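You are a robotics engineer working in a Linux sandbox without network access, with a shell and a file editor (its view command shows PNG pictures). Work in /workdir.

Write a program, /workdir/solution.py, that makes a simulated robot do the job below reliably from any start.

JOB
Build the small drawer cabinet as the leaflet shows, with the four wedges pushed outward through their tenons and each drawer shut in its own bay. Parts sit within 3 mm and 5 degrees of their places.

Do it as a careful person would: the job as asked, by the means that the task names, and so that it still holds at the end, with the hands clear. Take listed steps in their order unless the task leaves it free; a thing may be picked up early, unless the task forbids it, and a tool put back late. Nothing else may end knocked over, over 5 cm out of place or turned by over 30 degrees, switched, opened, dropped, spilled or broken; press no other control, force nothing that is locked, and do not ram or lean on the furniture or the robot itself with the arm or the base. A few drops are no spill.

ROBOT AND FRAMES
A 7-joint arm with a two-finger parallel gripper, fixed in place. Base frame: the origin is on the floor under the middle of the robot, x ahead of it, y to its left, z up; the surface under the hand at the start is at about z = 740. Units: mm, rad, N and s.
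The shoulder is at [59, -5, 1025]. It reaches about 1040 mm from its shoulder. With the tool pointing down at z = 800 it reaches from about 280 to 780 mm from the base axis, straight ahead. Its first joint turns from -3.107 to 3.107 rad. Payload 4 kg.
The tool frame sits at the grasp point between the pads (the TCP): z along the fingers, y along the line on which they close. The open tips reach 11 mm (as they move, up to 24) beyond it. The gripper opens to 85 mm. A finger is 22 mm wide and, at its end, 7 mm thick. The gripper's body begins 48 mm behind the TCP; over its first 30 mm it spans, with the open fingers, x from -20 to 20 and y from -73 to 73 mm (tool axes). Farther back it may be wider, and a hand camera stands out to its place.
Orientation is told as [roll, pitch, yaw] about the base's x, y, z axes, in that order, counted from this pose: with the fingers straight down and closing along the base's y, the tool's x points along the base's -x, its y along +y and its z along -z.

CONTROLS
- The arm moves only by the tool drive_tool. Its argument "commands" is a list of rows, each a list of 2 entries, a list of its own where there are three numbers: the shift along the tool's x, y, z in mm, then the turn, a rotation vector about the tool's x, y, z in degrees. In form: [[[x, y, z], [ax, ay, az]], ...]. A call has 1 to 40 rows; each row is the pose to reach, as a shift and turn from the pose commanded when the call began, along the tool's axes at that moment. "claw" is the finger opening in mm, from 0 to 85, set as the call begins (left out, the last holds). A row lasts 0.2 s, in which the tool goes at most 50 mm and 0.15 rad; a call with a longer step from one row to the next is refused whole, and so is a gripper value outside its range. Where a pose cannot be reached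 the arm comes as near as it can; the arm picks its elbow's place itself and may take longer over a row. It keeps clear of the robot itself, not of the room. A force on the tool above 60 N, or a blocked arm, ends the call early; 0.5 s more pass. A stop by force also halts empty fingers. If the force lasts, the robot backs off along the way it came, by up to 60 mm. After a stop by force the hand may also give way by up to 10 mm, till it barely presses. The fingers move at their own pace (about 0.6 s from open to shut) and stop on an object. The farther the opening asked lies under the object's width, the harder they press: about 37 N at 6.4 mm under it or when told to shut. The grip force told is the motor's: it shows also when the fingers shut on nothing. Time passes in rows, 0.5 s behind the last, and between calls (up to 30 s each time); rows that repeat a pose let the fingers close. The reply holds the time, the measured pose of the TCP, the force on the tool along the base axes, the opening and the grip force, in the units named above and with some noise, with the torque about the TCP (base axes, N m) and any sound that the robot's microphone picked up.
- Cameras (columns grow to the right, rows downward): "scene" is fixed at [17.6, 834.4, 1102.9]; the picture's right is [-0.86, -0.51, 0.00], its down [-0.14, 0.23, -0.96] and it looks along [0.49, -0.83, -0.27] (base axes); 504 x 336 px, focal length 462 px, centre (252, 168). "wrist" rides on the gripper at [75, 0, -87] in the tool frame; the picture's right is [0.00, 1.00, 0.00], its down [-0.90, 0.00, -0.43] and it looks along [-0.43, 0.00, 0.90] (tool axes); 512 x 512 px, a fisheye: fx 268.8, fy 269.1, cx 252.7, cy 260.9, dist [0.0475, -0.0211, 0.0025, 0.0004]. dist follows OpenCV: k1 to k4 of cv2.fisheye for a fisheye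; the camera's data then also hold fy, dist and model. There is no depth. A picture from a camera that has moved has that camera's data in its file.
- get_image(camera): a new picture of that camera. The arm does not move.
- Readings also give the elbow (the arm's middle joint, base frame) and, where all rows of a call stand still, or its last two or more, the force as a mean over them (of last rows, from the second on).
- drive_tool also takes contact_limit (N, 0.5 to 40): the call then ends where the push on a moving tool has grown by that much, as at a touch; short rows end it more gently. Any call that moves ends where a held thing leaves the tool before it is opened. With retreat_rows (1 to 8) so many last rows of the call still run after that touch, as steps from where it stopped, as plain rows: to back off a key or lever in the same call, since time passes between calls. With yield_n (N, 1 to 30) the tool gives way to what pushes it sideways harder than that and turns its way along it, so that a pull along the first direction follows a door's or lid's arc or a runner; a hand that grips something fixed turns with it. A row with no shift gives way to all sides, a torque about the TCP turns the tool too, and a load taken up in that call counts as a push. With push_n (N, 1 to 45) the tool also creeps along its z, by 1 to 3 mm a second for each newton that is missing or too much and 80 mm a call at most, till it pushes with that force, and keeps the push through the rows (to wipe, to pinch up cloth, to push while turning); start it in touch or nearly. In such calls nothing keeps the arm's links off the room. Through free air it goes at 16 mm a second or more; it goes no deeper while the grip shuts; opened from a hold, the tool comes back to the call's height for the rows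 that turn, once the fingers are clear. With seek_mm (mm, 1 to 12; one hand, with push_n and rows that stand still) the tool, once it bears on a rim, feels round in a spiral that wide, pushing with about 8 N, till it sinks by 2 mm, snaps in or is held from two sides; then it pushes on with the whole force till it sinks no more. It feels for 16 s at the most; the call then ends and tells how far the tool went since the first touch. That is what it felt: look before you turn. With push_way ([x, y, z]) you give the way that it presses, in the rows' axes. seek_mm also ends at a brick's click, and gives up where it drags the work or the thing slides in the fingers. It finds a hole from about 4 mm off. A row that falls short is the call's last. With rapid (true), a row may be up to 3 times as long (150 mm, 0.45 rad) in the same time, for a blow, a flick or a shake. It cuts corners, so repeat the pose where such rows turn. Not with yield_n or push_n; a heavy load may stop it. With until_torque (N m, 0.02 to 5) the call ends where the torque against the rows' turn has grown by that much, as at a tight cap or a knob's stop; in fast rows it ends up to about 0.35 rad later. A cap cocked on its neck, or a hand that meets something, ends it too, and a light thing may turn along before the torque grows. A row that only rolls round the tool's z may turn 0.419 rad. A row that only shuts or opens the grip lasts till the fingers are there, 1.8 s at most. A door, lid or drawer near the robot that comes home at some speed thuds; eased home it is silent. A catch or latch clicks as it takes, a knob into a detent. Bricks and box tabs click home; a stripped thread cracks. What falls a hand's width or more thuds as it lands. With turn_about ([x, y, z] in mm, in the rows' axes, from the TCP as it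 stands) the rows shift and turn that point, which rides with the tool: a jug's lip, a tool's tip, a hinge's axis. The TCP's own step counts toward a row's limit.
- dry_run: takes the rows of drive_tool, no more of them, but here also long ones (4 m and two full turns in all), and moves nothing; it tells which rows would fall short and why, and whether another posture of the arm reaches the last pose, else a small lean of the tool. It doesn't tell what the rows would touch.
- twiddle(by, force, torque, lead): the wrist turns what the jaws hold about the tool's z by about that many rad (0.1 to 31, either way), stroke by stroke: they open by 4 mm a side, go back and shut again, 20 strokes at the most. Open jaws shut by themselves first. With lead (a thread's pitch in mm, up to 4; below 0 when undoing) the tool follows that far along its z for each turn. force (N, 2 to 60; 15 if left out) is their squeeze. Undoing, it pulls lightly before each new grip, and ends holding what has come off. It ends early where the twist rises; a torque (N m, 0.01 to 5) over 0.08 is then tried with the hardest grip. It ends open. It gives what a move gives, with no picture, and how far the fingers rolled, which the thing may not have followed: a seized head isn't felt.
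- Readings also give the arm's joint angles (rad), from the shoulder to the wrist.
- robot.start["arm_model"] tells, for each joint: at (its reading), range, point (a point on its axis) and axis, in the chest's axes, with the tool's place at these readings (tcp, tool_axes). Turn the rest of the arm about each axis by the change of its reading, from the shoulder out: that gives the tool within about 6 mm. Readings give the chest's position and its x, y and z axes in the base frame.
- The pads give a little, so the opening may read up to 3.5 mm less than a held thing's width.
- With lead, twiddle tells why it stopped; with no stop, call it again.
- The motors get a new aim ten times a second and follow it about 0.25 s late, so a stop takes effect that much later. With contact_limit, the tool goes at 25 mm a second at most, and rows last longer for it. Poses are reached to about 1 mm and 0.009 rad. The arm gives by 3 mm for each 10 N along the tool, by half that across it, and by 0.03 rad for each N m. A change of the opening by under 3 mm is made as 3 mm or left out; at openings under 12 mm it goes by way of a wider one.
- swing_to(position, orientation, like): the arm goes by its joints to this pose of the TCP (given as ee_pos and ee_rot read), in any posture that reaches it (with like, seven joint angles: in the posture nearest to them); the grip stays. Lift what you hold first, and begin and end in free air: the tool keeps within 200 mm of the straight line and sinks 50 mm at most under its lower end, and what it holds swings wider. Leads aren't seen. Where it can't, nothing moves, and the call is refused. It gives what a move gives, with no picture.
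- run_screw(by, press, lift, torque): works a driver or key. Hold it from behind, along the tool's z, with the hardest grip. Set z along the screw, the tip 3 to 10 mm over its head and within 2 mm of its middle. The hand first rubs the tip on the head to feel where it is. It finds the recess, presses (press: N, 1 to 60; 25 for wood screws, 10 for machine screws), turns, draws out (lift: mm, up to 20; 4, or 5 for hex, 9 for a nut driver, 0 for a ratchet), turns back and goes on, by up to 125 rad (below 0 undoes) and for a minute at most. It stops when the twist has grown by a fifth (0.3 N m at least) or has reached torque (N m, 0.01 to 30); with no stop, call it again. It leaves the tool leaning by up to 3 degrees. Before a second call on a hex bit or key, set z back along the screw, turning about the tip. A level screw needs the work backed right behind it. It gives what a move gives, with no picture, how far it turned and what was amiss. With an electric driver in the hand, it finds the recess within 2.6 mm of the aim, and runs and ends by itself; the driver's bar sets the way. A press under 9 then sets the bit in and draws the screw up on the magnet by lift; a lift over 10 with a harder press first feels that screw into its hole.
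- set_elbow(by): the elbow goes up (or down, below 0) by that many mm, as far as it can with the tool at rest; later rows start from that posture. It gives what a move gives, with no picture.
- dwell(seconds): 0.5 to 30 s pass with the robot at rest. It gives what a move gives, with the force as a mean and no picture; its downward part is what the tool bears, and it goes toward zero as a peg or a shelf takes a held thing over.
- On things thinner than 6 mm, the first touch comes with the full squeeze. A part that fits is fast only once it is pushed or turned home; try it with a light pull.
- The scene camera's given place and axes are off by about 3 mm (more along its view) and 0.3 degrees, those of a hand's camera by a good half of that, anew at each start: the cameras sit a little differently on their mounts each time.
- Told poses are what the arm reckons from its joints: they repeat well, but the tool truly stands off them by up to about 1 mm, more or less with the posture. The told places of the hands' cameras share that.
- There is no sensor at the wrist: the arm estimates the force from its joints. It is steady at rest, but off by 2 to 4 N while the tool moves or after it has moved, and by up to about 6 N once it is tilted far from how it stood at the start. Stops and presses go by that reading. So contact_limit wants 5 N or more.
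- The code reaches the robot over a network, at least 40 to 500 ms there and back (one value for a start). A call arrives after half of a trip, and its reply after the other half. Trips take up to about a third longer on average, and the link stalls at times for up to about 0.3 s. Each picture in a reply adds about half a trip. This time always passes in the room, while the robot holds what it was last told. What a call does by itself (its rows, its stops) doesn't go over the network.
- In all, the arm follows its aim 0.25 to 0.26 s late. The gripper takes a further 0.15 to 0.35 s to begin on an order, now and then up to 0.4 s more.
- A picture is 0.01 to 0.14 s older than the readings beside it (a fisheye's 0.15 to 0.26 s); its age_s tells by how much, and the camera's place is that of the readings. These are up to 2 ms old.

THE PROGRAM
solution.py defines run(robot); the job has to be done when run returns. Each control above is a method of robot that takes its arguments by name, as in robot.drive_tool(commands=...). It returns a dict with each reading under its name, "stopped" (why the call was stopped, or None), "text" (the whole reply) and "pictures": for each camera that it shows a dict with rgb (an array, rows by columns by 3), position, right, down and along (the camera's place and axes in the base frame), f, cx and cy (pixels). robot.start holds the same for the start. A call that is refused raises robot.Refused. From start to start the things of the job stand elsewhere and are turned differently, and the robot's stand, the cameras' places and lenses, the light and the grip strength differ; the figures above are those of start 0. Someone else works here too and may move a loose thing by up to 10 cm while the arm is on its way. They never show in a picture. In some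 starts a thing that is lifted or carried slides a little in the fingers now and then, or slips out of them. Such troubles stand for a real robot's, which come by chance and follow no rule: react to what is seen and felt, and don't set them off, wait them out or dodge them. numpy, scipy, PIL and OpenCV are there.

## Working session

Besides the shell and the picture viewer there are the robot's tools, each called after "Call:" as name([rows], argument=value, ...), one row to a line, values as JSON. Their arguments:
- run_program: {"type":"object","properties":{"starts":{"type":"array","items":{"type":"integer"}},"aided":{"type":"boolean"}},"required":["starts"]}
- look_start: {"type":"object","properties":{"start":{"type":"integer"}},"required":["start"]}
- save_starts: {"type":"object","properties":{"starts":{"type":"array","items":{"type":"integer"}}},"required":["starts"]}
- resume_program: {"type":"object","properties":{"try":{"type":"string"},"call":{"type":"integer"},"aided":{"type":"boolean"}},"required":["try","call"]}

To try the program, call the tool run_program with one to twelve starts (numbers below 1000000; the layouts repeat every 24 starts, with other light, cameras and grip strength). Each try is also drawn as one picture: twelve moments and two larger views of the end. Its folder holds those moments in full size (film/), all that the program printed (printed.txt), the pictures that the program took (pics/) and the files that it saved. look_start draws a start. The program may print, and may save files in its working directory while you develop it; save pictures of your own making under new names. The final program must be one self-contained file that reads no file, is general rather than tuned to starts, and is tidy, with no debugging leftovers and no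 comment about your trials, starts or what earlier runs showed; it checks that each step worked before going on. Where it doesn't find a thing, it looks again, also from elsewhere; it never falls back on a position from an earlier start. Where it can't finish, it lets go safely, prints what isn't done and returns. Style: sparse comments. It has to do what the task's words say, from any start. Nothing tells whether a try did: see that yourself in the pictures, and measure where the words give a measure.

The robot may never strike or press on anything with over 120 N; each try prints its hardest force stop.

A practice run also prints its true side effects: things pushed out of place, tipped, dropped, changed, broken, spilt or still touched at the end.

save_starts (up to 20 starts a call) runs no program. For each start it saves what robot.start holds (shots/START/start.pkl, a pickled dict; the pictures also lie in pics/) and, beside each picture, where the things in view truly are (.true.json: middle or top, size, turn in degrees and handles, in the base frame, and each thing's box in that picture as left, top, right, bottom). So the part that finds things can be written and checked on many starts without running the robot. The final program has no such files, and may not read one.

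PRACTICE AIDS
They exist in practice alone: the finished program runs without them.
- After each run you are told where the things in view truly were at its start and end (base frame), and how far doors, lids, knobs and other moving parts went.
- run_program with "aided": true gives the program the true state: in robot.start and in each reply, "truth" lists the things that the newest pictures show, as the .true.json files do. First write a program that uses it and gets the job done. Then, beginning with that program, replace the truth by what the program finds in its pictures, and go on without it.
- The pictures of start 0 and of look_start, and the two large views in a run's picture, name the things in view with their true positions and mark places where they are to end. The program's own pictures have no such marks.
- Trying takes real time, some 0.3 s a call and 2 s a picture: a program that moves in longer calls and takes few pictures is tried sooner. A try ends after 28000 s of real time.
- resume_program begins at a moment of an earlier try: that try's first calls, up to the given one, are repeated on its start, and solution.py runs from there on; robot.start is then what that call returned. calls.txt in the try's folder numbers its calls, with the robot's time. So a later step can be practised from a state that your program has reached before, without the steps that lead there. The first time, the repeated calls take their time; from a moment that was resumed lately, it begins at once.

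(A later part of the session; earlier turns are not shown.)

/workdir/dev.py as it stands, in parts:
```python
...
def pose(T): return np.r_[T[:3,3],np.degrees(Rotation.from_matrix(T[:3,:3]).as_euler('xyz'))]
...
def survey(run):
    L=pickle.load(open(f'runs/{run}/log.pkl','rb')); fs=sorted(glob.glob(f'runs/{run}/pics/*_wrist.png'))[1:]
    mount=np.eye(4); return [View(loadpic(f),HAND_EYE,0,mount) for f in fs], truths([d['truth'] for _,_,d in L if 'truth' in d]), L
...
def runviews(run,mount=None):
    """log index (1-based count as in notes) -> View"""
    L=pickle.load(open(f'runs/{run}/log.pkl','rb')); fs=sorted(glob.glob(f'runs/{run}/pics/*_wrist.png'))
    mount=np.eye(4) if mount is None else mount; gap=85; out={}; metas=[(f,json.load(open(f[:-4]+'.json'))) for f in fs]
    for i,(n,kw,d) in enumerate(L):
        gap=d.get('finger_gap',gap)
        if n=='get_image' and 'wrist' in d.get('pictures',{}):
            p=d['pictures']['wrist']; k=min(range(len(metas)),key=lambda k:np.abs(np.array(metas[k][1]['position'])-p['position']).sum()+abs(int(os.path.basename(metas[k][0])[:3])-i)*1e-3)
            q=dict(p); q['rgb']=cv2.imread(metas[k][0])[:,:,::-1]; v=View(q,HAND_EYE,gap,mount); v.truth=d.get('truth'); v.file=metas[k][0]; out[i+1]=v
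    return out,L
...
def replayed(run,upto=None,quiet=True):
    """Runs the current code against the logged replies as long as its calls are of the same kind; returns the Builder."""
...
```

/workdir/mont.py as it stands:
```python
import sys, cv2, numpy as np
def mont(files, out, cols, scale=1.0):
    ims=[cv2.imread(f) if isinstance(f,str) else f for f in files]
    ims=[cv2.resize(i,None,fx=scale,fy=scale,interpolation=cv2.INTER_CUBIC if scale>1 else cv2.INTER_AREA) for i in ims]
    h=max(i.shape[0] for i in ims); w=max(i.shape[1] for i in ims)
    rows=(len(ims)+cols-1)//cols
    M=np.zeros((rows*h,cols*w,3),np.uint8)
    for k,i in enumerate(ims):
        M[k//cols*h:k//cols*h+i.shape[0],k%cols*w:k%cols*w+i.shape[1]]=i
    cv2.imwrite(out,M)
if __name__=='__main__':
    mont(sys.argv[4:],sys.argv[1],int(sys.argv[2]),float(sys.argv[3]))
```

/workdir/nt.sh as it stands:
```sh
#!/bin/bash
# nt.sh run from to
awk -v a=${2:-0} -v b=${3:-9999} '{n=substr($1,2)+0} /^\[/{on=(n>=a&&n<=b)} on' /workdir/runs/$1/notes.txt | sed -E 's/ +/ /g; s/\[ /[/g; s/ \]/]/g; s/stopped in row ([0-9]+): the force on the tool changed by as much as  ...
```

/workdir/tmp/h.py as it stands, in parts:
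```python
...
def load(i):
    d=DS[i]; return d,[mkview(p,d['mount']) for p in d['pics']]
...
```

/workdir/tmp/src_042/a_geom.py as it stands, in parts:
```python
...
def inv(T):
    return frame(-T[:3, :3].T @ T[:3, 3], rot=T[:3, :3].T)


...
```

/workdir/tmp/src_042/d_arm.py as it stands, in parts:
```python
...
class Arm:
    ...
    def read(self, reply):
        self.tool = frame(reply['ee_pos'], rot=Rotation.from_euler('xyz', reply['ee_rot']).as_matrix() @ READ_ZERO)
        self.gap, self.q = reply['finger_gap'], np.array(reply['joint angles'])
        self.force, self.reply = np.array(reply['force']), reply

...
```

View /workdir/tmp/a.png

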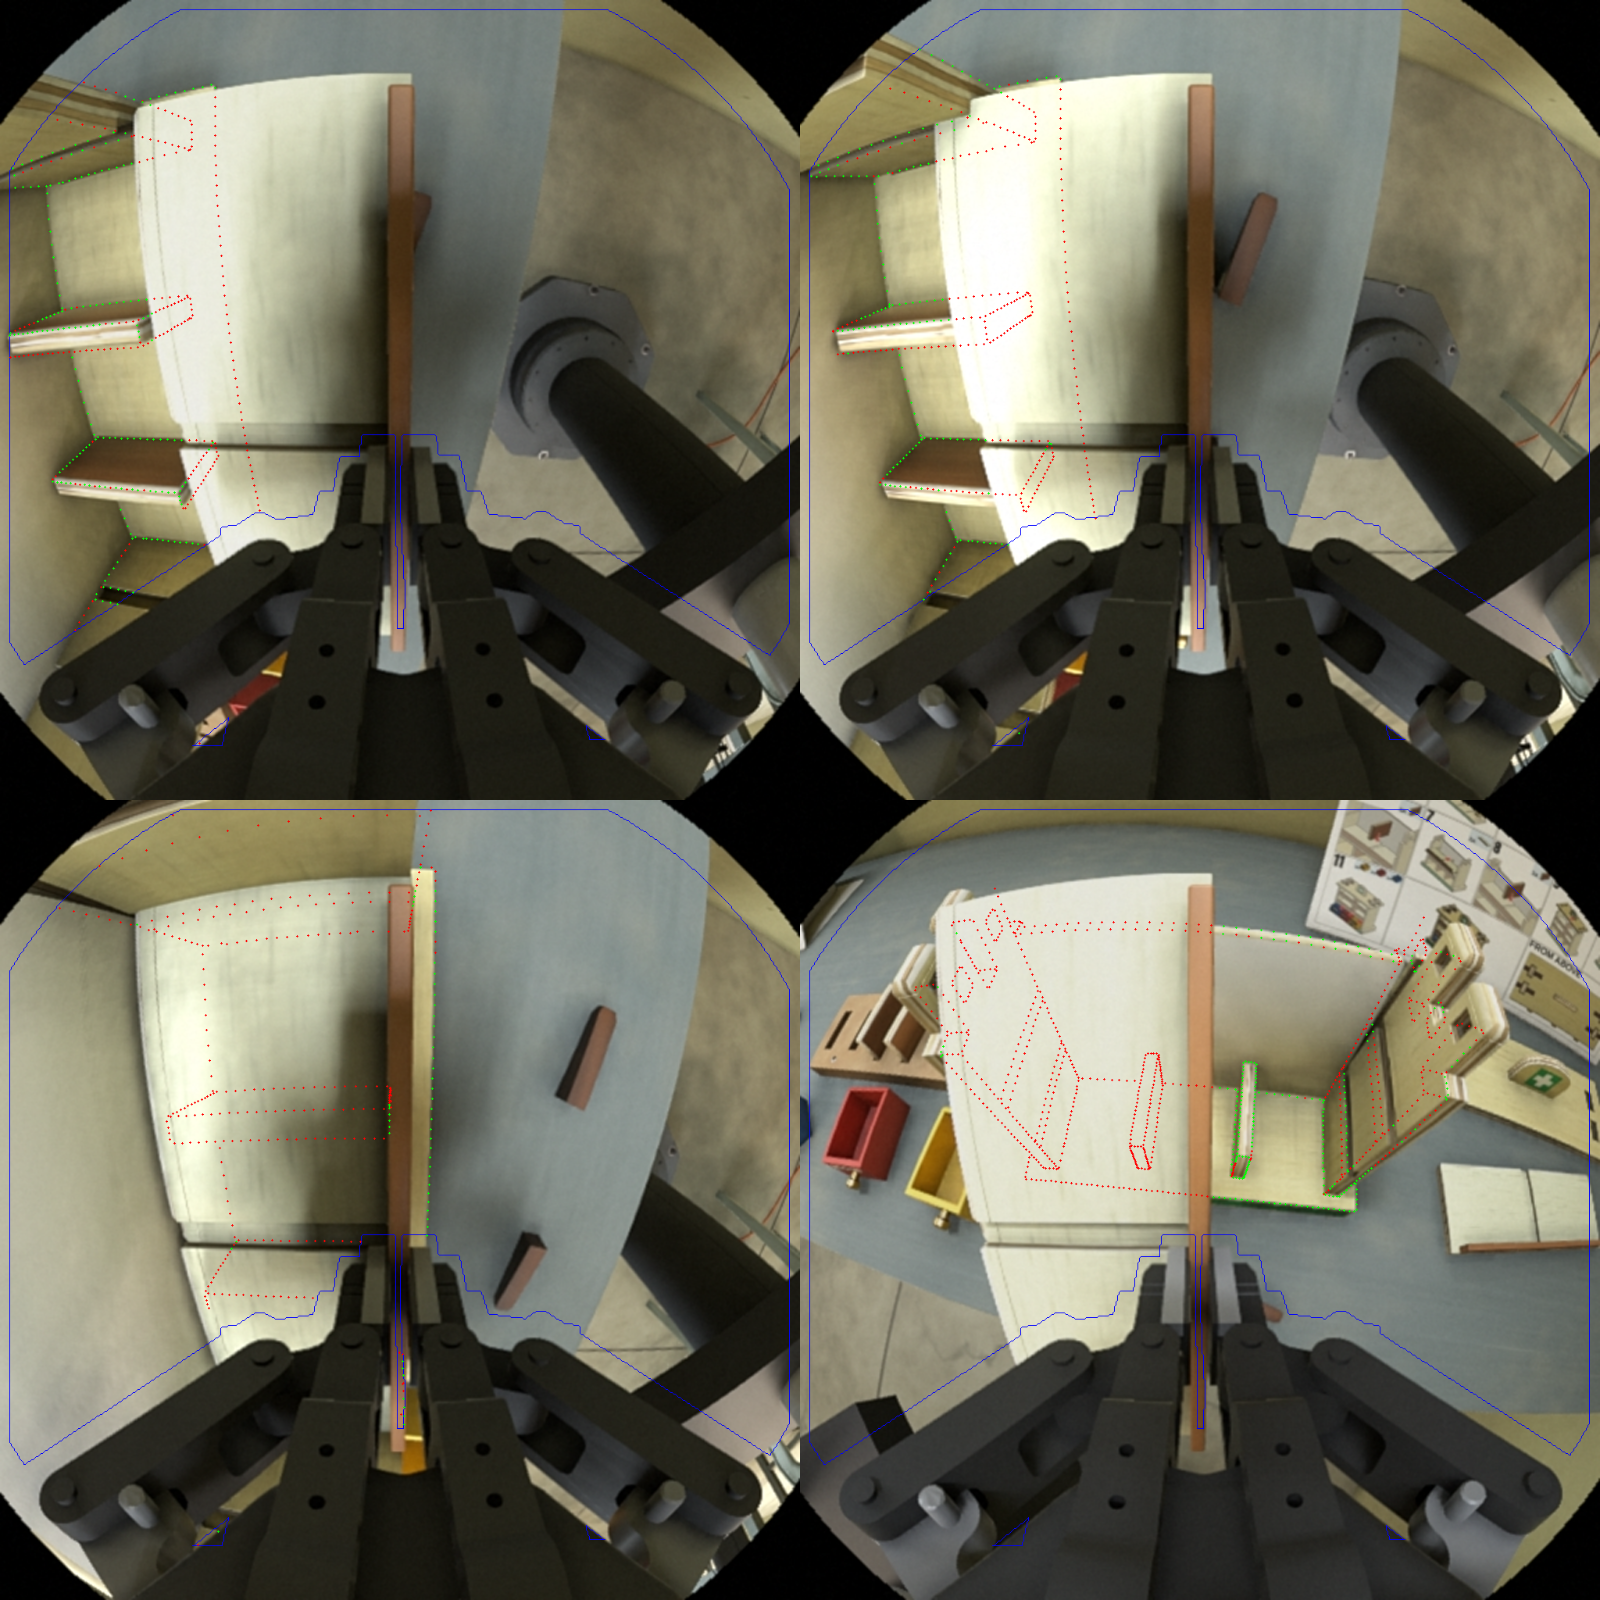

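```bash
cd /workdir && grep -h "held shelf.*err" runs/*/notes.txt | sed -E 's/ +/ /g' | awk 'NR%4==1' | cut -c1-230 | tail -40; grep -l "held shelf.*err" runs/*/notes.txt | wc -l
```

```text
[350 771] held shelf 0.73 0.74 142 [ 0.13 -0.11 -0.5 -0.03 0.28 -0.21] [ 0.16 -0.11 -0.47 -0.02 0.43 -0.21] err [-1.3 -0.1 -1.6] 1 tilt 1 nominal err [-1.5 0.1 -1.1] 1 tilt 1
[371 824] held shelf 0.79 0.79 137 [-0.42 0.02 -0.63 -0.01 0.44 -0. ] [-0.38 0.03 -0.53 0.01 0.66 -0. ] err [-0.2 0.5 -1.2] 0 tilt 0 nominal err [ 0. 0.3 -0.6] 0 tilt 0
[413 914] held shelf 0.77 0.78 139 [ 0.11 0.09 -1.71 -0.02 0.71 0.05] [ 0.23 0.11 -1.58 0.02 1.15 0.06] err [-0.5 -0.1 -1. ] -0 tilt 1 nominal err [-0.8 -0.1 0.7] -0 tilt 1
[427 943] held shelf 0.78 0.78 139 [-0.02 0.09 -1.98 -0.03 0.73 0.06] [ 0.07 0.11 -1.89 0.01 1.12 0.07] err [-1.2 0.3 -1. ] -0 tilt 0 nominal err [-1.3 0.2 1. ] -0 tilt 0
[443 978] held shelf 0.75 0.76 145 [-0.04 -0.07 -2.07 -0.03 0.8 -0.18] [ 0.02 -0.06 -2.04 0.01 1.11 -0.18] err [-0.7 0.2 -1.4] -0 tilt 0 nominal err [-0.8 0.3 0.7] 0 tilt 0
[464 1035] held shelf 0.75 0.78 139 [-0.32 0.07 -2.43 -0.04 1.02 0.07] [-0.21 0.11 -2.36 0.01 1.46 0.06] err [-0.6 0. -1. ] -0 tilt 1 nominal err [-0.5 -0.1 1.4] -0 tilt 1
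[479 1068] held shelf 0.79 0.79 137 [-0.11 0.01 -0.35 -0.03 0.17 0.02] [-0.1 0.01 -0.32 -0.02 0.23 0.02] err [-0.7 0.1 -0.8] 1 tilt 1 nominal err [-0.6 0.1 -0.4] 0 tilt 1
[495 1103] held shelf 0.76 0.76 143 [-0.09 -0.09 -0.62 -0.03 0.3 -0.13] [-0.04 -0.08 -0.55 -0.01 0.48 -0.14] err [-0.5 -0.3 -1.9] -0 tilt 1 nominal err [-0.4 -0.2 -1.2] -0 tilt 1
[527 1170] held shelf 0.76 0.75 143 [ 0.45 -0.05 -1.35 -0.03 0.19 -0.17] [ 0.45 -0.04 -1.47 -0.01 0.14 -0.17] err [-0.5 0.3 -1.3] 0 tilt 0 nominal err [-0.9 0.6 0. ] 0 tilt 0
[547 1226] held shelf 0.77 0.77 137 [-0.03 0.08 -1.81 -0.04 0.51 0.06] [-0.06 0.09 -2.06 -0.01 0.36 0.08] err [-0.8 -0.2 -1. ] 0 tilt 0 nominal err [-0.9 -0.3 0.8] 0 tilt 0
[562 1260] held shelf 0.74 0.75 137 [-0.06 0.09 -2.16 -0.06 0.56 0.07] [-0.05 0.11 -2.29 -0.02 0.6 0.07] err [-0.8 0.4 -1.6] -0 tilt 0 nominal err [-0.9 0.3 0.6] -0 tilt 0
[578 1293] held shelf 0.72 0.72 143 [-0.05 -0.07 -2.35 -0.07 0.79 -0.16] [ 0.01 -0.06 -2.45 -0.03 0.99 -0.15] err [-0.7 0.1 -1.3] 0 tilt 1 nominal err [-0.8 0.3 1.1] 0 tilt 1
[598 1340] held shelf 0.76 0.76 137 [ 0.09 -0.02 -0.15 0.01 0.11 0.03] [ 0.13 -0.02 -0.09 0.01 0.22 0.03] err [-1.2 0.3 -1.5] -0 tilt 0 nominal err [-1.3 0.4 -1.4] -0 tilt 0
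[629 1408] held shelf 0.79 0.79 137 [-0.03 0.07 -1.29 -0.01 0.42 0.06] [-0. 0.08 -1.33 0.01 0.52 0.06] err [-0.7 0.3 -1.4] 0 tilt 0 nominal err [-0.8 0.3 -0.2] 0 tilt 0
[643 1437] held shelf 0.77 0.77 137 [-0.29 0.07 -1.73 -0.04 0.63 0.09] [-0.27 0.09 -1.79 -0. 0.76 0.09] err [-1.3 -0. -1.6] 0 tilt 0 nominal err [-1.2 -0.2 0.1] 0 tilt 0
[659 1470] held shelf 0.74 0.74 143 [ 0.09 -0.14 0.03 0.01 0.01 -0.22] [ 0.08 -0.14 0.03 0.01 0. -0.22] err [-1.5 0.4 -1.1] 1 tilt 0 nominal err [-1.5 0.6 -1.1] 1 tilt 0
[680 1523] held shelf 0.78 0.78 137 [-0.21 0.01 -0.39 0.01 0.13 0.02] [-0.21 0.01 -0.42 0.02 0.12 0.02] err [-0.3 0.1 -1.1] -0 tilt 0 nominal err [-0.1 -0. -0.7] -0 tilt 0
[695 1557] held shelf 0.77 0.77 137 [-0.19 -0. -0.78 -0.05 0.29 0. ] [-0.18 0. -0.82 -0.03 0.32 0.01] err [-1.1 -0.3 -0.9] 0 tilt 0 nominal err [-1. -0.3 -0.1] 0 tilt 0
[711 1591] held shelf 0.73 0.73 143 [ 0.01 -0.08 -0.94 -0.04 0.41 -0.17] [ 0.04 -0.07 -0.96 -0.02 0.57 -0.16] err [-0.5 0. -1.8] -0 tilt 1 nominal err [-0.5 0.1 -0.8] 0 tilt 1
[743 1658] held shelf 0.75 0.75 145 [ 0.38 -0.05 -1.55 -0. 0.41 -0.14] [ 0.41 -0.04 -1.63 0.03 0.48 -0.13] err [-0.7 0.1 -1.1] -0 tilt 0 nominal err [-1.1 0.4 0.5] -0 tilt 0
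[763 1708] held shelf 0.74 0.76 137 [-0.01 0.08 -2.04 -0.03 0.78 0.08] [ 0.08 0.1 -2.02 0.02 1.11 0.08] err [-1.4 -0.2 -1.7] 0 tilt 0 nominal err [-1.6 -0.2 0.3] 0 tilt 0
[778 1740] held shelf 0.75 0.77 137 [-0.09 0.1 -2.14 -0.04 0.83 0.07] [-0.03 0.11 -2.15 0.01 1.12 0.08] err [-0.5 0. -1. ] 1 tilt 0 nominal err [-0.6 -0. 1.1] 0 tilt 0
[794 1774] held shelf 0.74 0.74 143 [ 0.22 -0.15 -0.22 -0.01 0.1 -0.15] [ 0.25 -0.15 -0.16 -0.01 0.22 -0.15] err [-1.3 -0.5 -1.6] -0 tilt 1 nominal err [-1.4 -0.2 -1.3] -0 tilt 1
[815 1828] held shelf 0.78 0.78 137 [-0.09 -0.02 -0.59 -0.01 0.35 0.05] [-0.05 -0.01 -0.55 0.01 0.54 0.05] err [-1. 0.2 -1.6] -0 tilt 0 nominal err [-1. 0.2 -1. ] -0 tilt 0
[846 1894] held shelf 0.76 0.77 137 [-0.13 0.08 -1.32 -0.01 0.43 0.05] [-0.11 0.09 -1.39 0.02 0.5 0.05] err [-0.6 -0.2 -1.7] 0 tilt 0 nominal err [-0.6 -0.3 -0.3] 0 tilt 0
[860 1922] held shelf 0.76 0.77 137 [-0.4 0.08 -1.62 -0.03 0.66 0.06] [-0.37 0.09 -1.69 0. 0.77 0.07] err [-0.5 0.2 -1.4] 0 tilt 0 nominal err [-0.3 0. 0.2] 0 tilt 0
[876 1954] held shelf 0.74 0.74 143 [ 0.08 -0.13 -0.02 0.02 0.07 -0.19] [ 0.1 -0.14 0.04 0.02 0.16 -0.19] err [-1.1 -0. -1. ] -0 tilt 0 nominal err [-1.1 0.1 -0.9] -0 tilt 0
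[897 2009] held shelf 0.78 0.79 137 [-0.61 -0.01 -0.29 -0.01 0.2 0.03] [-0.63 -0.01 -0.35 -0.01 0.14 0.03] err [-1.3 -0.1 -1.3] -0 tilt 0 nominal err [-0.8 -0.3 -1. ] -0 tilt 0
[912 2042] held shelf 0.75 0.75 137 [-0.58 -0.03 -0.64 -0.05 0.43 0.02] [-0.55 -0.02 -0.61 -0.03 0.57 0.02] err [-0.9 -0.4 -0.8] 0 tilt 0 nominal err [-0.5 -0.6 -0.1] 0 tilt 0
[928 2077] held shelf 0.75 0.75 142 [-0.45 -0.17 -0.9 -0.01 0.56 -0.22] [-0.42 -0.16 -0.86 0.01 0.72 -0.22] err [-0.6 0.3 -1.6] -0 tilt 1 nominal err [-0.3 0.3 -0.7] 0 tilt 1
[248 510] held shelf 0.78 0.76 122 [ 0.18 0.03 -1.49 -0.02 0.38 -0.03] [ 0.59 0.04 0.23 -0.01 2.12 0. ] err [ 0.3 0.1 -1.5] -1 tilt 0 nominal err [ 0.1 0.3 -0. ] -1 tilt 0
[287 591] held shelf 0.77 0.78 138 [-0.39 0.09 -1.44 -0.02 0.38 -0.04] [-0.47 0.1 -1.74 0. 0.02 -0.04] err [ 0. 1. -1.2] -0 tilt 0 nominal err [0.2 0.7 0.3] -0 tilt 0
[228 476] held shelf 0.78 0.79 116 [ 0.27 0.07 -1.3 -0.03 0.44 -0.02] [ 0.87 0.05 1.21 -0.01 2.88 0.01] err [-0.1 0. -1.2] 0 tilt 0 nominal err [-0.4 0.1 0.1] 0 tilt 0
[312 640] held shelf 0.75 0.79 122 [-0.6 0. -2.39 -0.04 0.99 0.15] [-0.66 0.02 -3.17 0.02 0.6 0.16] err [-1. -0. -0.6] -0 tilt 1 nominal err [-0.7 -0.2 1.8] -0 tilt 1
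[223 575] held shelf 0.74 0.76 134 [-0.54 0.02 -1.09 -0.01 0.19 0.03] [-0.71 0.02 -1.71 -0. -0.65 0.05] err [-0.8 -0.5 -1.2] -0 tilt 0 nominal err [-0.4 -0.8 -0.1] -0 tilt 0
[266 682] held shelf 0.77 0.78 134 [-0.71 0.05 -1.34 -0.01 0.52 0.03] [-0.81 0.05 -1.78 0.01 0.08 0.03] err [ 0.1 -0.3 -0.7] 0 tilt 0 nominal err [ 0.6 -0.6 0.6] 0 tilt 0
[222 496] held shelf 0.73 0.73 138 [-0.08 0.31 -1.23 -0.01 0.46 -0.13] [-0.05 0.32 -1.24 0.01 0.64 -0.13] err [-0.7 0.8 -1.1] -0 tilt 0 nominal err [-0.9 0.5 0.1] 0 tilt 0
[292 670] held shelf 0.68 0.7 144 [-1.59 0.29 -0.71 0.03 0.47 0.3 ] [-1.74 0.37 -1.13 0.03 -0.16 0.24] err [-1.2 0.4 -0.3] -0 tilt 1 nominal err [ 0.1 -0.5 0.4] -1 tilt 1
[306 704] held shelf 0.65 0.71 138 [-0.11 -0.07 0.43 0. -0.24 -0.23] [-0.62 0. -1.09 0.02 -2.74 -0.29] err [-0.5 0.5 0.9] -0 tilt 4 nominal err [-0.3 0.5 0.5] 0 tilt 4
[327 812] held shelf 0.76 0.76 139 [-0.32 0.01 -0.5 -0.02 0.28 0. ] [-0.3 0.01 -0.47 -0.01 0.4 0.01] err [-1.3 0.8 -0.7] -0 tilt 0 nominal err [-1.1 0.7 -0.2] -0 tilt 0
58
```

```bash
cd /workdir && sed -n '/^class Edges/,$p' src/b_see.py; grep -n "shelf\|def side\|side" src/a_geom.py | head -30
```

```text
class Edges:
    """The edge strength across each visible edge sample of a shape, within reach pixels."""
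    STEP = 0.5

    def __init__(self, view, shape, T, others, reach):
        self.view, s = view, shape.samples
        points = apply(T, s[:, :3])
        along, out, normal = (s[:, k:k + 3] @ T[:3, :3].T for k in (3, 6, 9))
        facing = (unit(view.eye - points) * normal).sum(1) > 0.06
        solids = Boxes([(T, b) for b in shape.boxes] + others)
        self.index = np.flatnonzero(facing)
        if len(self.index):
            self.index = self.index[view.sees(points[facing] + 0.1 * normal[facing], solids)]
        self.count = len(self.index)
        if not self.count:
            return
        self.points, along, out = points[self.index], along[self.index], out[self.index]
        self.uv = view.project(self.points)
        lens = np.stack([view.project(self.points + 0.1 * e) - self.uv for e in np.eye(3)], -1) * 10
        tangent = unit(np.einsum('nij,nj->ni', lens, along))
        across = tangent[:, ::-1] * (1, -1)
        across *= np.sign(np.einsum('ni,nij,nj->n', across, lens, out))[:, None]
        self.across, self.pull = across, np.einsum('ni,nij->nj', across, lens)
        self.offsets = np.arange(-reach, reach + 0.01, self.STEP)
        wide = np.arange(-reach - 0.5, reach + 0.51, self.STEP)
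        uv = self.uv[:, None] + wide[:, None] * across[:, None]
        tones = sum(view.sample(view.tones, uv + k * tangent[:, None]) for k in (-1.3, 0, 1.3)) / 3
        fall = tones[:, :-2] - tones[:, 2:]
        pale = s[self.index, 12:13] > 0
        strength = np.where(pale, fall[..., 0] + 0.5 * fall[..., 2],
                            np.sqrt((fall ** 2) @ (1.0, 2.0, 1.5)))
        self.strength = np.maximum(strength, 0) * view.sample(view.open, uv[:, 1:-1], False)
        self.level = 1.5 + 0.04 * tones[:, 1:-1, 0]

    def peaks(self):
        """For each offset: how much it counts as an edge, and the exact offset of that edge."""
        g = self.strength
        left, right = np.roll(g, 1, 1), np.roll(g, -1, 1)
        peak = (g >= left) & (g > right)
        peak[:, [0, -1]] = False
        exact = self.offsets + self.STEP * np.clip((right - left) / (2 * (2 * g - left - right) + 1e-6), -1, 1)
        nearby = cv2.dilate(g.astype(np.float32), np.ones((1, 11), np.uint8))
        return peak * g ** 2 / (g ** 2 + self.level ** 2) * g / (nearby + 1e-6), exact

    def match(self, width):
        """The offset to the likeliest edge of each sample, and its weight."""
        worth, exact = self.peaks()
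        worth = worth * np.exp(-0.5 * (exact / width) ** 2)
        best, rows = worth.argmax(1), np.arange(self.count)
        return exact[rows, best], worth[rows, best]

    def jacobian(self, T, pivot):
        arm = self.points - apply(T, pivot)
        return np.hstack([self.pull @ T[:3, :3], np.cross(arm, self.pull) @ T[:3, :3]])


def spread(x=0.0, y=0.0, z=0.0, rx=0.0, ry=0.0, rz=0.0):
    """How far a pose may be off along and about its own axes, in mm and degrees."""
    return np.r_[x, y, z, np.radians([rx, ry, rz])]


def sliding(T, reach, rise, turn):
    """The spread of a thing that slides and turns on a level surface, whichever way up it lies."""
    return spread(*np.abs(np.array([(reach, reach, rise), (0, 0, turn)]) @ np.abs(T[:3, :3])).round(2).ravel())


def edges_in(views, shape, T, others, reach):
    return [e for e in (Edges(v, shape, T, others, reach) for v in views) if e.count]


def search(views, shape, T, limits, others, pivot):
    """The best poses on a grid over the three loosest ways to move."""
    size = np.r_[1, 1, 1, np.full(3, shape.size / 2)]
    loose = np.argsort(-limits * size)[:3]
    found = edges_in(views, shape, T, others, 2)
    if not found:
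        return []
    J = np.vstack([e.jacobian(T, pivot) for e in found])[:, loose]
    pixels = np.percentile(np.abs(J), 90, axis=0) * limits[loose]
    steps = grid(*[np.linspace(-1, 1, 2 * int(np.clip(np.ceil(p / 1.5), 1, 9)) + 1) for p in pixels])
    steps *= limits[loose]
    reach = int(np.clip(pixels.sum(), 4, 40))
    worth = np.vstack([e.peaks()[0] for e in edges_in(views, shape, T, others, reach)]).astype(np.float32)
    blur = max(2.0, pixels.max() / 5)
    worth = np.minimum(cv2.GaussianBlur(worth, (0, 1), blur) * blur * 2.5, 1)
    rows = np.arange(0, len(J), max(1, len(J) // 250))
    at = np.clip(np.rint((steps @ J[rows].T + reach) / Edges.STEP).astype(int), 0, worth.shape[1] - 1)
    score, poses = worth[rows, at].mean(1), []
    for _ in range(2):
        best = steps[score.argmax()]
        step = np.zeros(6)
        step[loose] = best
        poses.append(nudged(T, step, pivot))
        score[np.sqrt((((steps - best) @ J[rows].T) ** 2).mean(1)) < 3] = -1
    return poses


class Fit:
    """A shape's pose, refined until its edges lie on those in the pictures."""

    def __init__(self, views, shape, T, limits, others=(), pivot=None, coarse=True):
        self.views, self.shape, self.others, self.limits = views, shape, list(others), limits
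        self.pivot = shape.middle if pivot is None else np.array(pivot, float)
        self.prior = T
        starts = [T] + (search(views, shape, T, limits, self.others, self.pivot) if coarse else [])
        self.score, self.count, self.T, self.doubt = max((self.refine(s) for s in starts), key=lambda r: r[0])

    def refine(self, T):
        free = self.limits > 0
        stiff = 4 / self.limits[free] ** 2
        for width in (2.5, 1.8, 1.2, 0.9, 0.7):
            found = edges_in(self.views, self.shape, T, self.others, 6 if width > 1.5 else 4)
            if sum(e.count for e in found) < 8:
                return 0.0, 0, T, self.limits
            J = np.vstack([e.jacobian(T, self.pivot) for e in found])[:, free]
            offset, worth = np.hstack([e.match(width) for e in found])
            back = inv(T) @ self.prior
            home = np.r_[apply(back, self.pivot) - self.pivot, Rotation.from_matrix(back[:3, :3]).as_rotvec()]
            normal = J.T @ (J * worth[:, None]) + np.diag(stiff)
            step = np.zeros(6)
            step[free] = np.linalg.solve(normal, J.T @ (offset * worth) + stiff * home[free])
            T = nudged(T, step, self.pivot)
        doubt = np.zeros(6)
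        doubt[free] = np.sqrt(np.diag(np.linalg.inv(normal)))
        return worth.mean(), len(worth), T, doubt
1:"""Builds the small drawer cabinet: plinth, sides, back, dividers, shelves, top, wedges, drawers."""
160:    for (a, b, r, width), side in itertools.product(finger_links(min(gap, 85)), (-1, 1)):
161:        y, z = np.subtract(b, a) * (side, 1)
162:        bar = frame((0, side * a[0], a[1]), rot=spin(X * np.arctan2(z, y)))
188:    """Solid boxes and sampled edges. A pale edge is brighter on its face's side."""
198:        """Seen from outside, the face lies to the left of the way from a to b."""
262:def side_shape(inward):
292:def shelf_shape():
327:    """With the edges that show only from the side or from below."""
379:SHAPES = {'plinth': plinth_shape(), 'left side': side_shape(1), 'right side': side_shape(-1), 'back': back_shape(),
380:          'divider': divider_shape(), 'shelf': shelf_shape(), 'top': top_shape(), 'wedge': wedge_shape(),
383:RACKED = [('left side', frame((-117, 0, 24))), ('right side', frame((-67, 0, 24))), ('back', frame((295, 73, 6))),
387:GROOVES = {kind: grooved(Shape(*SHAPES[kind].boxes), inward) for kind, inward in (('left side', 1), ('right side', -1))}
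401:    (('plinth', 'shelf', 'top'), [UPRIGHT]), (('left side', 'right side'), ON_SIDE), (('back',), [UPRIGHT]),
```

```bash
cd /workdir && sed -n 255,326p src/a_geom.py && ./r - <<'E'
import glob,re,numpy as np
np.set_printoptions(precision=2,suppress=True,linewidth=170)
def arrs(l): return [np.array(a.split(),float) for a in re.findall(r'\[([^\]]*)\]',l)[1:] if re.fullmatch(r'[-\d\. e]+',a)]
rows=[]
for d in sorted(glob.glob('runs/0[34]*_start*')):
    try: N=open(d+'/notes.txt').read().splitlines()
    except: continue
    for i,l in enumerate(N):
        if ' ready ' in l and 'shelf' in l:
            try:
                held=[arrs(x)[0] for x in N[i-2:i+7] if 'held shelf' in x]; cab=[arrs(x)[0] for x in N[i-1:i+7] if ' cabinet ' in x]
                p=[arrs(x) for x in N[i:i+7] if ' pushed ' in x]
                if len(p)==2 and len(held)==3: rows.append([('upper' in l),held[0][2],held[1][2],held[2][2],cab[0][2],cab[1][2],p[0][1][2],p[1][1][2],p[0][0][2],p[1][0][2],p[0][1][0],p[1][1][0],held[0][0],held[0][4],held[2][4]])
            except Exception as e: pass
R=np.array(rows); print(len(R))
print('upper heldz0 heldz1 heldz2 cabz0 cabz1 missz1 missz2 Fz1 Fz2 missx1 missx2 heldx0 roll0 roll2')
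for u in (0,1):
    r=R[R[:,0]==u]; print(len(r)); print(np.median(r,0)); print(r.std(0))
E
```

```text
    s.flat(-125, 125, -55, 55, 24, pale=True)
    for k in (-1, 1):
        s.flat(105 * k - 6.4, 105 * k + 6.4, -25.4, 25.4, 24, pale=True, hole=True)
        s.flat(34.5 * k - 4.9, 34.5 * k + 4.9, -38.9, 33.9, 24, pale=True, hole=True)
    return s


def side_shape(inward):
    """The origin lies between the shoulders; the grooved face looks along inward times x."""
    s = Shape((-6, 6, -45, 45, 0, 151.2), (-6, 6, -25, 25, -14, 0),
              (-6, 6, -33, -7, 151.2, 186), (-6, 6, 7, 33, 151.2, 186), step=5)
    half = [(25, -12), (25, 0), (45, 0), (45, 151.2), (33, 151.2), (33, 184), (7, 184), (7, 151.2)]
    s.prism(half + [(-y, z) for y, z in half[::-1]], -6, 6, skip=(5, 9, 15))
    for x, y in grid((-6, 6), (-20, 20)):
        s.face([(x, y - 5.4, 162.2), (x, y + 5.4, 162.2), (x, y + 5.4, 176), (x, y - 5.4, 176)], X * x / 6, hole=True)
    return grooved(s, inward)


def grooved(s, inward):
    for y0, y1, z0, z1 in ((-45, 33.6, 41.6, 51.4), (-45, 33.6, 96.6, 106.4), (33.6, 40.4, 0, 151.2)):
        corners = [(6 * inward, y, z) for y, z in ((y0, z0), (y1, z0), (y1, z1), (y0, z1))]
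        s.face(corners, X * inward, hole=True, skip=(1, 3) if z0 else (0, 2))
    return s


def back_shape():
    s = Shape((-103.5, 103.5, -3, 3, 0, 151), step=6)
    s.block(-103.5, 103.5, -3, 3, 0.7, 150.6)
    return s


def divider_shape():
    s = Shape((-4.5, 4.5, -36, 36, 0, 49), step=3)
    s.block(-4.5, 4.5, -36, 36, 0.7, 48.3)
    return s


def shelf_shape():
    s = Shape((-103.5, 103.5, -39, 39, 0, 9), (-96, 96, -39, -33, 9, 23))
    for k in (-1, 1):
        corners = [(k * x, y, 9) for x, y in ((4.9, -33), (4.9, 33), (103.5, 33), (103.5, -39))]
        s.face(corners, Z, pale=True, skip=(1, 3))
        s.face([(k * x, y, 7.5) for x, y in ((7, 39), (100, 39), (100, 0))], Z, pale=True, skip=(1, 2))
    s.flat(-96, 96, -39, -33, 23)
    s.face([(-96, -39, 9), (96, -39, 9), (96, -39, 23), (-96, -39, 23)], -Y, skip=(0, 2))
    s.face([(-96, -33, 9), (96, -33, 9), (96, -33, 23), (-96, -33, 23)], Y, skip=(2,))
    s.edge((-103.5, -39, 0), (103.5, -39, 0), -Y)
    return s


def top_shape():
    s = Shape((-125, 125, -55, 55, 0, 12), (-33, 33, -6, 6, 12, 44), (-22, 22, -6, 6, 44, 58))
    s.flat(-125, 125, -55, 55, 12, pale=True)
    for x, y in grid((-105, 105), (-20, 20)):
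        s.flat(x - 6.4, x + 6.4, y - 13.4, y + 13.4, 12, pale=True, hole=True)
    return s


def wedge_shape():
    """The tip points along y."""
    s = Shape((-5, 5, -24, -8, 0, 14), (-5, 5, -8, 8, 0, 11.7), (-5, 5, 8, 24, 0, 8.5), step=2.5)
    s.face([(-5, 20, 9.6), (-5, -24, 16), (5, -24, 16), (5, 20, 9.6)], unit(np.array([0, 7, 48])), skip=(3,))
    s.face([(-5, -24, 0), (5, -24, 0), (5, -24, 16), (-5, -24, 16)], -Y, skip=(2,))
    s.face([(-5, 20, 0), (-5, -24, 0), (5, -24, 0), (5, 20, 0)], -Z, skip=(3,))
    s.edge((4, 24, 9), (-4, 24, 9), Z)
    s.edge((4, 24, 0.7), (-4, 24, 0.7), Y)
    for k in (-1, 1):
        s.face([(5 * k, y, z) for y, z in ((-24, 0), (20, 0), (20, 9.6), (-24, 16))], X * k, skip=(1, 2))
    return s


def fallen_wedge_shape():
106
upper heldz0 heldz1 heldz2 cabz0 cabz1 missz1 missz2 Fz1 Fz2 missx1 missx2 heldx0 roll0 roll2
55
[ 0.   -1.05 -1.04 -0.58 -0.32 -0.25  0.46  0.85 -1.1  -1.4  -0.17  0.07 -0.23  0.28  0.23]
[0.   0.68 0.57 0.72 0.16 0.16 0.33 1.37 1.16 1.4  0.47 0.82 0.37 0.25 0.23]
51
[ 1.   -1.21 -1.28 -0.5  -0.3  -0.25  0.49  0.92 -1.6  -1.6  -0.03 -0.02 -0.26  0.38  0.09]
[0.   0.59 0.62 0.73 0.21 0.23 0.32 1.56 1.34 1.38 0.44 1.01 0.45 0.27 0.25]
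```

```bash
cd /workdir && cat > shelfz.py <<'E'
import glob,re,pickle,sys,numpy as np
np.set_printoptions(precision=2,suppress=True,linewidth=170)
def arrs(l): return [np.array(a.split(),float) for a in re.findall(r'\[([^\]]*)\]',l)[1:] if re.fullmatch(r'[-\d\. e]+',a)]
idx=lambda l:int(l[1:].split()[0])-1
rows=[];names=[]
for d in sorted(glob.glob('runs/%s_start*'%sys.argv[1])):
    try: N=open(d+'/notes.txt').read().splitlines(); L=pickle.load(open(d+'/log.pkl','rb'))
    except: continue
    g=None
    for i,l in enumerate(N):
        if 'gripped shelf' in l: g=idx(l)
        if ' ready ' in l and 'shelf' in l and g:
            held=[arrs(x)[0] for x in N[i-2:i+7] if 'held shelf' in x]
            p=[x for x in N[i:i+7] if ' pushed ' in x]
            if len(p)<2 or len(held)<3: continue
            z0=L[g-1][2]['ee_pos'][2]; nom=z0+24+(97 if 'upper' in l else 42)
            if z0>800: continue
            tilt=np.degrees(np.arccos(np.cos(L[g][2]['ee_rot'][0])*np.cos(L[g][2]['ee_rot'][1])))
            z=[L[k][2]['ee_pos'][2]-nom for k in (idx(l),idx(p[0])-1,idx(p[1])-1)]
            F=[L[k][2]['force'][2] for k in (idx(l),idx(p[0])-1,idx(p[1])-1)]
            after=' '.join(N[i+7:i+14]); bad=('LEANS' in after)+2*('MISS' in ' '.join(N[i+6:i+9]))
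            rows.append([tilt,arrs(l)[0][2],*z,*F,held[0][2],held[1][2],held[2][2],bad]); names.append(d[5:]+(' U' if 'upper' in l else ' L'))
R=np.array(rows); print(len(R))
print('tilt readyoff z0 z1 z2 F0 F1 F2 h0 h1 h2 bad')
for sel in (R[:,0]<5,R[:,0]>=5):
    r=R[sel&(R[:,-1]==0)]; print(len(r)); print(np.median(r,0)); print(r.std(0))
for n,r in zip(names,R):
    if r[-1]: print(n,r)
o=np.argsort(R[:,2])
for part in np.array_split(o,6): print(np.median(R[part],0), R[part,-1].astype(bool).sum())
E
./r shelfz.py '0[234]*'
```

```text
149
tilt readyoff z0 z1 z2 F0 F1 F2 h0 h1 h2 bad
114
[ 0.16  0.07  0.8   0.7   0.8  -1.1  -1.1  -1.25 -1.12 -1.06 -0.43  0.  ]
[0.08 0.29 0.85 0.85 0.89 1.16 1.17 1.42 0.65 0.6  0.73 0.  ]
28
[15.01  0.23  0.7   0.5   0.7  -0.85 -1.05 -1.05 -1.07 -1.12 -1.09  0.  ]
[0.47 0.41 2.41 2.44 2.43 1.33 1.33 1.45 0.6  0.61 0.64 0.  ]
024_start18 L [ 0.17 -0.17  1.2   1.1   0.9  -0.2   0.2  -1.3  -1.42 -1.36 -0.32  2.  ]
038_start47 U [14.82 -0.33  1.6   1.4   1.6  -2.9  -3.5  -2.5   0.32  0.32 -0.08  2.  ]
040_start127 U [ 0.11  0.23  1.    0.8   0.7  -0.8   1.   -1.7  -1.48 -1.6  -1.55  2.  ]
040_start145 L [ 0.13 -0.08  1.    1.    1.2  -1.4  -0.2  -1.7  -1.36 -1.32 -0.39  1.  ]
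043_start54 L [ 0.11  0.05  1.5   1.3   1.8  -1.9  -2.6  -1.5   0.01 -0.12 -0.29  3.  ]
043_start54 L [ 0.26 -0.26  1.1   0.4   0.9   0.6  -0.8  -0.9  -0.   -0.13 -0.32  2.  ]
043_start56 L [ 0.11  0.38  0.   -0.3   0.6  -1.   -1.5  -3.4  -0.6  -0.75  0.84  3.  ]
[ 0.16  0.27  0.1  -0.1   0.1  -1.   -0.6  -0.3  -0.73 -0.75 -0.25  0.  ] 1
[ 0.16  0.23  0.4   0.5   0.7  -1.1  -1.   -1.1  -1.05 -1.06 -0.32  0.  ] 0
[ 0.16  0.05  0.7   0.7   0.6  -1.2  -1.1  -1.4  -1.15 -1.25 -0.18  0.  ] 0
[ 0.16  0.02  0.9   0.6   0.7  -0.8  -0.5  -1.   -1.29 -1.3  -1.    0.  ] 2
[ 0.17 -0.24  1.2   1.1   1.2  -1.5  -1.6  -1.8  -1.31 -1.35 -0.69  0.  ] 2
[ 0.22  0.02  2.1   1.8   1.85 -0.9  -1.3  -1.6  -0.3  -0.09 -0.41  0.  ] 2
```

```bash
cd /workdir && for s in 49 50 51 53 56 57; do echo "== $s"; grep -A6 " ready .* shelf" runs/043_start$s/notes.txt | sed -E 's/ +/ /g; s/\[ /[/g; s/ nominal//; s/lean.*//' | grep -v '^--' | awk 'NR%7==1||NR%7>=4||NR%7==0' | cut -c1-150; done | head -64
```

```text
== 49
[344 872] ready lower shelf [-0.06 0.35 -0.09 0.2 -0.31 -0.03] F [-0.7 -0.5 -1.7]
[346 874] pushed True F [0.4 1.4 -2.2] missing [-0.01 0.18 0.29] 
[348 878] held shelf 0.72 0.74 114 [-0.55 -0.01 -0.67 -0. 0.35 0.02] [-0.45 0.01 -0.04 0. 2.51 -0.02] 
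[348 878] cabinet 0.74 0.72 85 [-0.1 0.38 0.02 0.11] [-0.11 0.33 0.19] 
[348 878] pushed True F [-0.3 0.9 -1.4] missing [-0.07 0.69 0.85] 
[383 952] ready upper shelf [0.25 0.7 0.18 0.03 -0.28 0.04] F [-0.4 0.6 -0.9]
[385 954] pushed True F [1.3 2. -2.6] missing [-0.79 1.32 0.61] 
[387 959] held shelf 0.74 0.75 114 [0.05 0.01 -0.11 -0.01 0.02 0.03] [0.08 0.03 0.05 -0.01 0.59 0.02] 
[387 959] cabinet 0.46 0.56 168 [1.26 1.13 -0.2 0.19] [1.55 1.22 0.67] 
[387 959] pushed True F [0. 1. -1.9] missing [0.16 0.74 0.82] 
== 50
[278 535] ready lower shelf [0.57 -0.35 -0.01 0. -0.17 0.1 ] F [-0.2 -0.3 -1.5]
[280 537] pushed True F [-1.6 -0.7 -0.6] missing [-0.5 0.3 0.69] 
[282 542] held shelf 0.72 0.76 122 [-0.66 -0.03 -0.62 0.01 0.38 0.06] [-0.58 -0.04 0.21 0.01 3.51 0.07] 
[282 542] cabinet 0.8 0.81 95 [0.58 -0.05 0.03 0.12] [0.61 -0.16 0.19] 
[282 542] pushed True F [-1.5 -2.6 -0.4] missing [-0.1 -0.3 1.5] 
[317 615] ready upper shelf [-0.21 0.14 0.29 0.1 0.19 -0.04] F [-0.6 -1.5 -2.5]
[319 618] pushed True F [-0.2 -1. -2.1] missing [-0.56 -0.6 0.91] 
[321 622] held shelf 0.81 0.82 124 [-0.23 0.1 -1.34 -0.01 0.35 0.04] [-0.31 0.11 -1.35 0. 1.11 0.06] 
[321 622] cabinet 0.68 0.68 160 [0.63 0.63 -0.03 0.17] [0.66 0.63 0.2 ] 
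[321 622] pushed True F [-1.4 0.6 -2.2] missing [-0.01 0.86 0.8 ] 
== 51
[265 608] ready lower shelf [0.13 0.77 0.06 0.24 -0.2 0.09] F [-0.5 -2.9 0.4]
[267 610] pushed True F [0.1 -1.2 -1.7] missing [-0.49 0.21 0.41] 
[269 615] held shelf 0.76 0.78 100 [-0.61 0.1 -1.18 -0.01 0.45 -0.05] [-0.8 0.1 -1.8 0. 0.61 -0.04] 
[269 615] cabinet 0.59 0.61 113 [0.82 0.11 0.05 0.19] [0.88 -0.12 0.44] 
[269 615] pushed True F [0. -1.4 -0.6] missing [-0.57 -0.05 0.71] 
[306 704] ready upper shelf [-0.39 0.23 0.3 -0.39 -0.08 0.18] F [0.9 0.9 -2.6]
[308 706] pushed True F [0.2 -0.2 -2.4] missing [-0.46 0.21 0.68] 
[310 711] held shelf 0.7 0.75 96 [0.76 -0.11 -1.18 -0.01 -0.5 0.01] [2.84 -0.13 -5.66 -0. -3.87 0.03] 
[310 711] cabinet 0.51 0.52 288 [-0.54 -0.17 -0.21 0.18] [-0.49 0.35 0.47] 
[310 711] pushed True F [0.9 -0.1 -3. ] missing [-3.39 -0.34 4.87] 
== 53
[198 422] ready lower shelf [0.49 -0.22 -0.01 0.24 0.07 0.16] F [-2.4 -0.5 -1.5]
[200 425] pushed True F [1.2 -2.6 -2.4] missing [-0.16 -0.93 -0.09] 
[202 429] held shelf 0.67 0.66 116 [-0.5 -0.08 -0.77 0. 0.3 0.05] [-0.6 -0.12 -0.92 0.01 0.76 0.1 ] 
[202 429] cabinet 0.78 0.78 102 [-0.79 -0.04 -0.06 0.03] [-0.83 -0.07 0.05] 
[202 429] pushed True F [-1.6 -0.1 0.6] missing [-0.08 -0.56 1.45] 
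[240 506] ready upper shelf [-0.13 0.36 -0.02 -0.17 -0.14 0.08] F [-1.4 -1.1 -1.7]
[242 509] pushed True F [-1.7 -0.8 -1.1] missing [0.38 -0.6 0.63] 
[244 513] held shelf 0.64 0.72 111 [0.53 -0.08 0.29 0.02 -0.18 0.13] [-0.93 -0.01 -2.04 0.02 1.17 0.14] 
[244 513] cabinet 0.55 0.66 191 [0.13 -0.75 0.16 0.01] [0.18 -1.08 0.17] 
[244 513] pushed True F [-1.6 -3.1 1.2] missing [0.37 -0.55 1.4 ] 
== 56
[186 445] ready lower shelf [0.71 0.34 0.38 0.22 -0.33 -0.08] F [-1.7 -0.2 -1. ]
[188 448] pushed True F [-0.8 -0.2 -1.5] missing [-0.88 -0.03 0.75] 
[190 453] held shelf 0.73 0.79 116 [0.22 0.08 0.84 0.01 -0.14 0.06] [-0.94 0.09 -0.65 -0. 1.44 0.07] 
[190 453] cabinet 0.41 0.63 94 [0.52 0.12 0.01 0.03] [4.13 -0.02 0.38] 
[190 453] pushed True F [0. 0. -3.4] missing [-0.93 0.21 0.31] 
[226 559] ready lower shelf [-0.47 -0.09 0.73 -0. 0.12 0.1 ] F [-0.7 0.8 -2.6]
[228 562] pushed True F [-0.5 0.7 -2.7] missing [-0.69 0.2 0.99] 
[230 568] held shelf 0.8 0.81 116 [-0.37 -0.03 -0.58 -0.01 0.26 -0. ] [-0.43 -0.03 -0.45 -0.01 1.31 0. ] 
[230 568] cabinet 0.78 0.77 94 [0.25 0.18 -0.02 0.12] [0.27 0.07 0.22] 
[230 568] pushed True F [-0.6 0.2 -3.1] missing [-0.21 0.28 1.12] 
[266 662] ready upper shelf [-0.44 0.3 -0.4 0.2 0.22 -0.14] F [-0.5 1.2 -2.3]
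[268 665] pushed True F [-0.2 0.2 -2.5] missing [-0.27 -0.48 0.78] 
[270 670] held shelf 0.81 0.82 118 [-0.28 0.02 -0.46 -0.01 0.23 -0.06] [-0.31 0.02 -0.21 -0.01 1.6 -0.05] 
[270 670] cabinet 0.61 0.63 225 [0.26 0.28 -0.2 0.31] [0.29 0.06 0.48] 
[270 670] pushed True F [-1.1 0.3 -2.3] missing [-0.04 -0.68 1.14] 
== 57
[152 330] ready lower shelf [-0.3 0.7 -0.13 0.18 0.02 0.27] F [-0.4 -0.7 -1.6]
[154 332] pushed True F [-2. -1. -0.5] missing [-0.71 -0.37 0.47] 
[156 337] held shelf 0.63 0.78 108 [-0.05 0.14 0.29 -0.01 -0.12 0.06] [-3.37 0.23 -5.54 0. 0.13 0.07] 
```

```bash
cd /workdir && ./r - <<'E'
from dev import *
run='043_start53'
L=pickle.load(open(f'runs/{run}/log.pkl','rb'))
for k in range(189,203): print(k+1,L[k][0],np.array(L[k][2].get('ee_pos',[0])),L[k][2].get('finger_gap'))
b=replayed(run,202)
print(b.calls,pose(b.site),pose(b.arm.tool),'\n',pose(inv(b.gripped)),pose(inv(b.hold)),pose(b.grip.T),pose(b.held.origin),pose(b.held.T))
E
W=150 ./nt.sh 043_start53 186 203
```

```text
190 drive_tool [735.1  35.7 774.5] 20.7
191 drive_tool [735.2  35.6 775.7] 5.5
192 drive_tool [735.4  35.7 811.5] 5.5
193 set_elbow [735.5  35.8 811.4] 5.5
194 drive_tool [494.7 137.4 840.8] 5.5
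195 get_image [0] None
196 drive_tool [503.6 150.2 841.9] 5.5
197 get_image [0] None
198 drive_tool [503.6 150.2 842.1] 5.5
199 drive_tool [513.7 165.4 842. ] 5.5
200 get_image [0] None
201 drive_tool [551.1 218.6 842.3] 5.5
202 get_image [0] None
203 drive_tool [551.1 218.7 842.3] 14.1
[187 400] follow shelf 0.76 273 [0.33 1.7 0 0 0 0.07] 
[187 400] inspect shelf 0.75 0.24 
[187 400] == lower shelf [734.91 37.31 774.95 -0.78 0.] 20 0
[189 404] follow shelf 0.63 158 [1.22 -1.26 0 0 0 -0.07] 
[191 408] gripped shelf gap 5.5 off [0.09 -0.22 0.45 0.11 0.11 -0.07] F [-1.3 -0.3 2.7]
[192 410] room 8.343879629785267
[193 412] elbow 17 0 [0.24 1.14 0.6 0.79 -0.56 1.33 -0.6] [0.09 1.1 0.13 0.77 -0.13 1.27 -0.78] [0.3 -0.58 -0.45 0 0.11 -0.12]
[195 418] held shelf 0.83 0.84 134 [-0.93 0.14 -2.12 -0.03 0.82 -0.] [-0.97 0.16 -2.3 0.01 0.76 0.] nominal 
[195 418] cabinet 0.52 0.52 397 [-0.07 0.23 -0.39 0.01] [-0.09 0.29 0.03] 
[197 420] held shelf 0.7 0.85 133 [0.09 0.2 -0.52 0.01 0.11 -0.02] [-0.96 0.2 -2.28 0.01 0.79 -0.01] nominal 
[197 420] cabinet 0.5 0.51 341 [-0.43 0.24 -0.55 0.09] [-0.45 0.3 0.19] 
[198 422] ready lower shelf [0.49 -0.22 -0.01 0.24 0.07 0.16] F [-2.4 -0.5 -1.5]
[200 425] held shelf 0.83 0.83 132 [-0.04 -0.03 -0.02 0.02 0.03 0.07] [-0.02 -0.03 0.04 0.02 0.13 0.07] nominal 
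[200 425] cabinet 0.47 0.51 264 [-0.61 -0.05 -0.32 -0.06] [-0.76 0.7 0.05] 
[200 425] pushed True F [1.2 -2.6 -2.4] missing [-0.16 -0.93 -0.09] lean [0.19 0.02 0.16] 
[202 429] held shelf 0.67 0.66 116 [-0.5 -0.08 -0.77 0 0.3 0.05] [-0.6 -0.12 -0.92 0.01 0.76 0.1] nominal 
[202 429] cabinet 0.78 0.78 102 [-0.79 -0.04 -0.06 0.03] [-0.83 -0.07 0.05] 
[202 429] pushed True F [-1.6 -0.1 0.6] missing [-0.08 -0.56 1.45] lean [-0.11 -0.06 -0.13] Traceback (most recent call last):
  File "<stdin>", line 6, in <module>
AttributeError: 'NoneType' object has no attribute 'origin'
```

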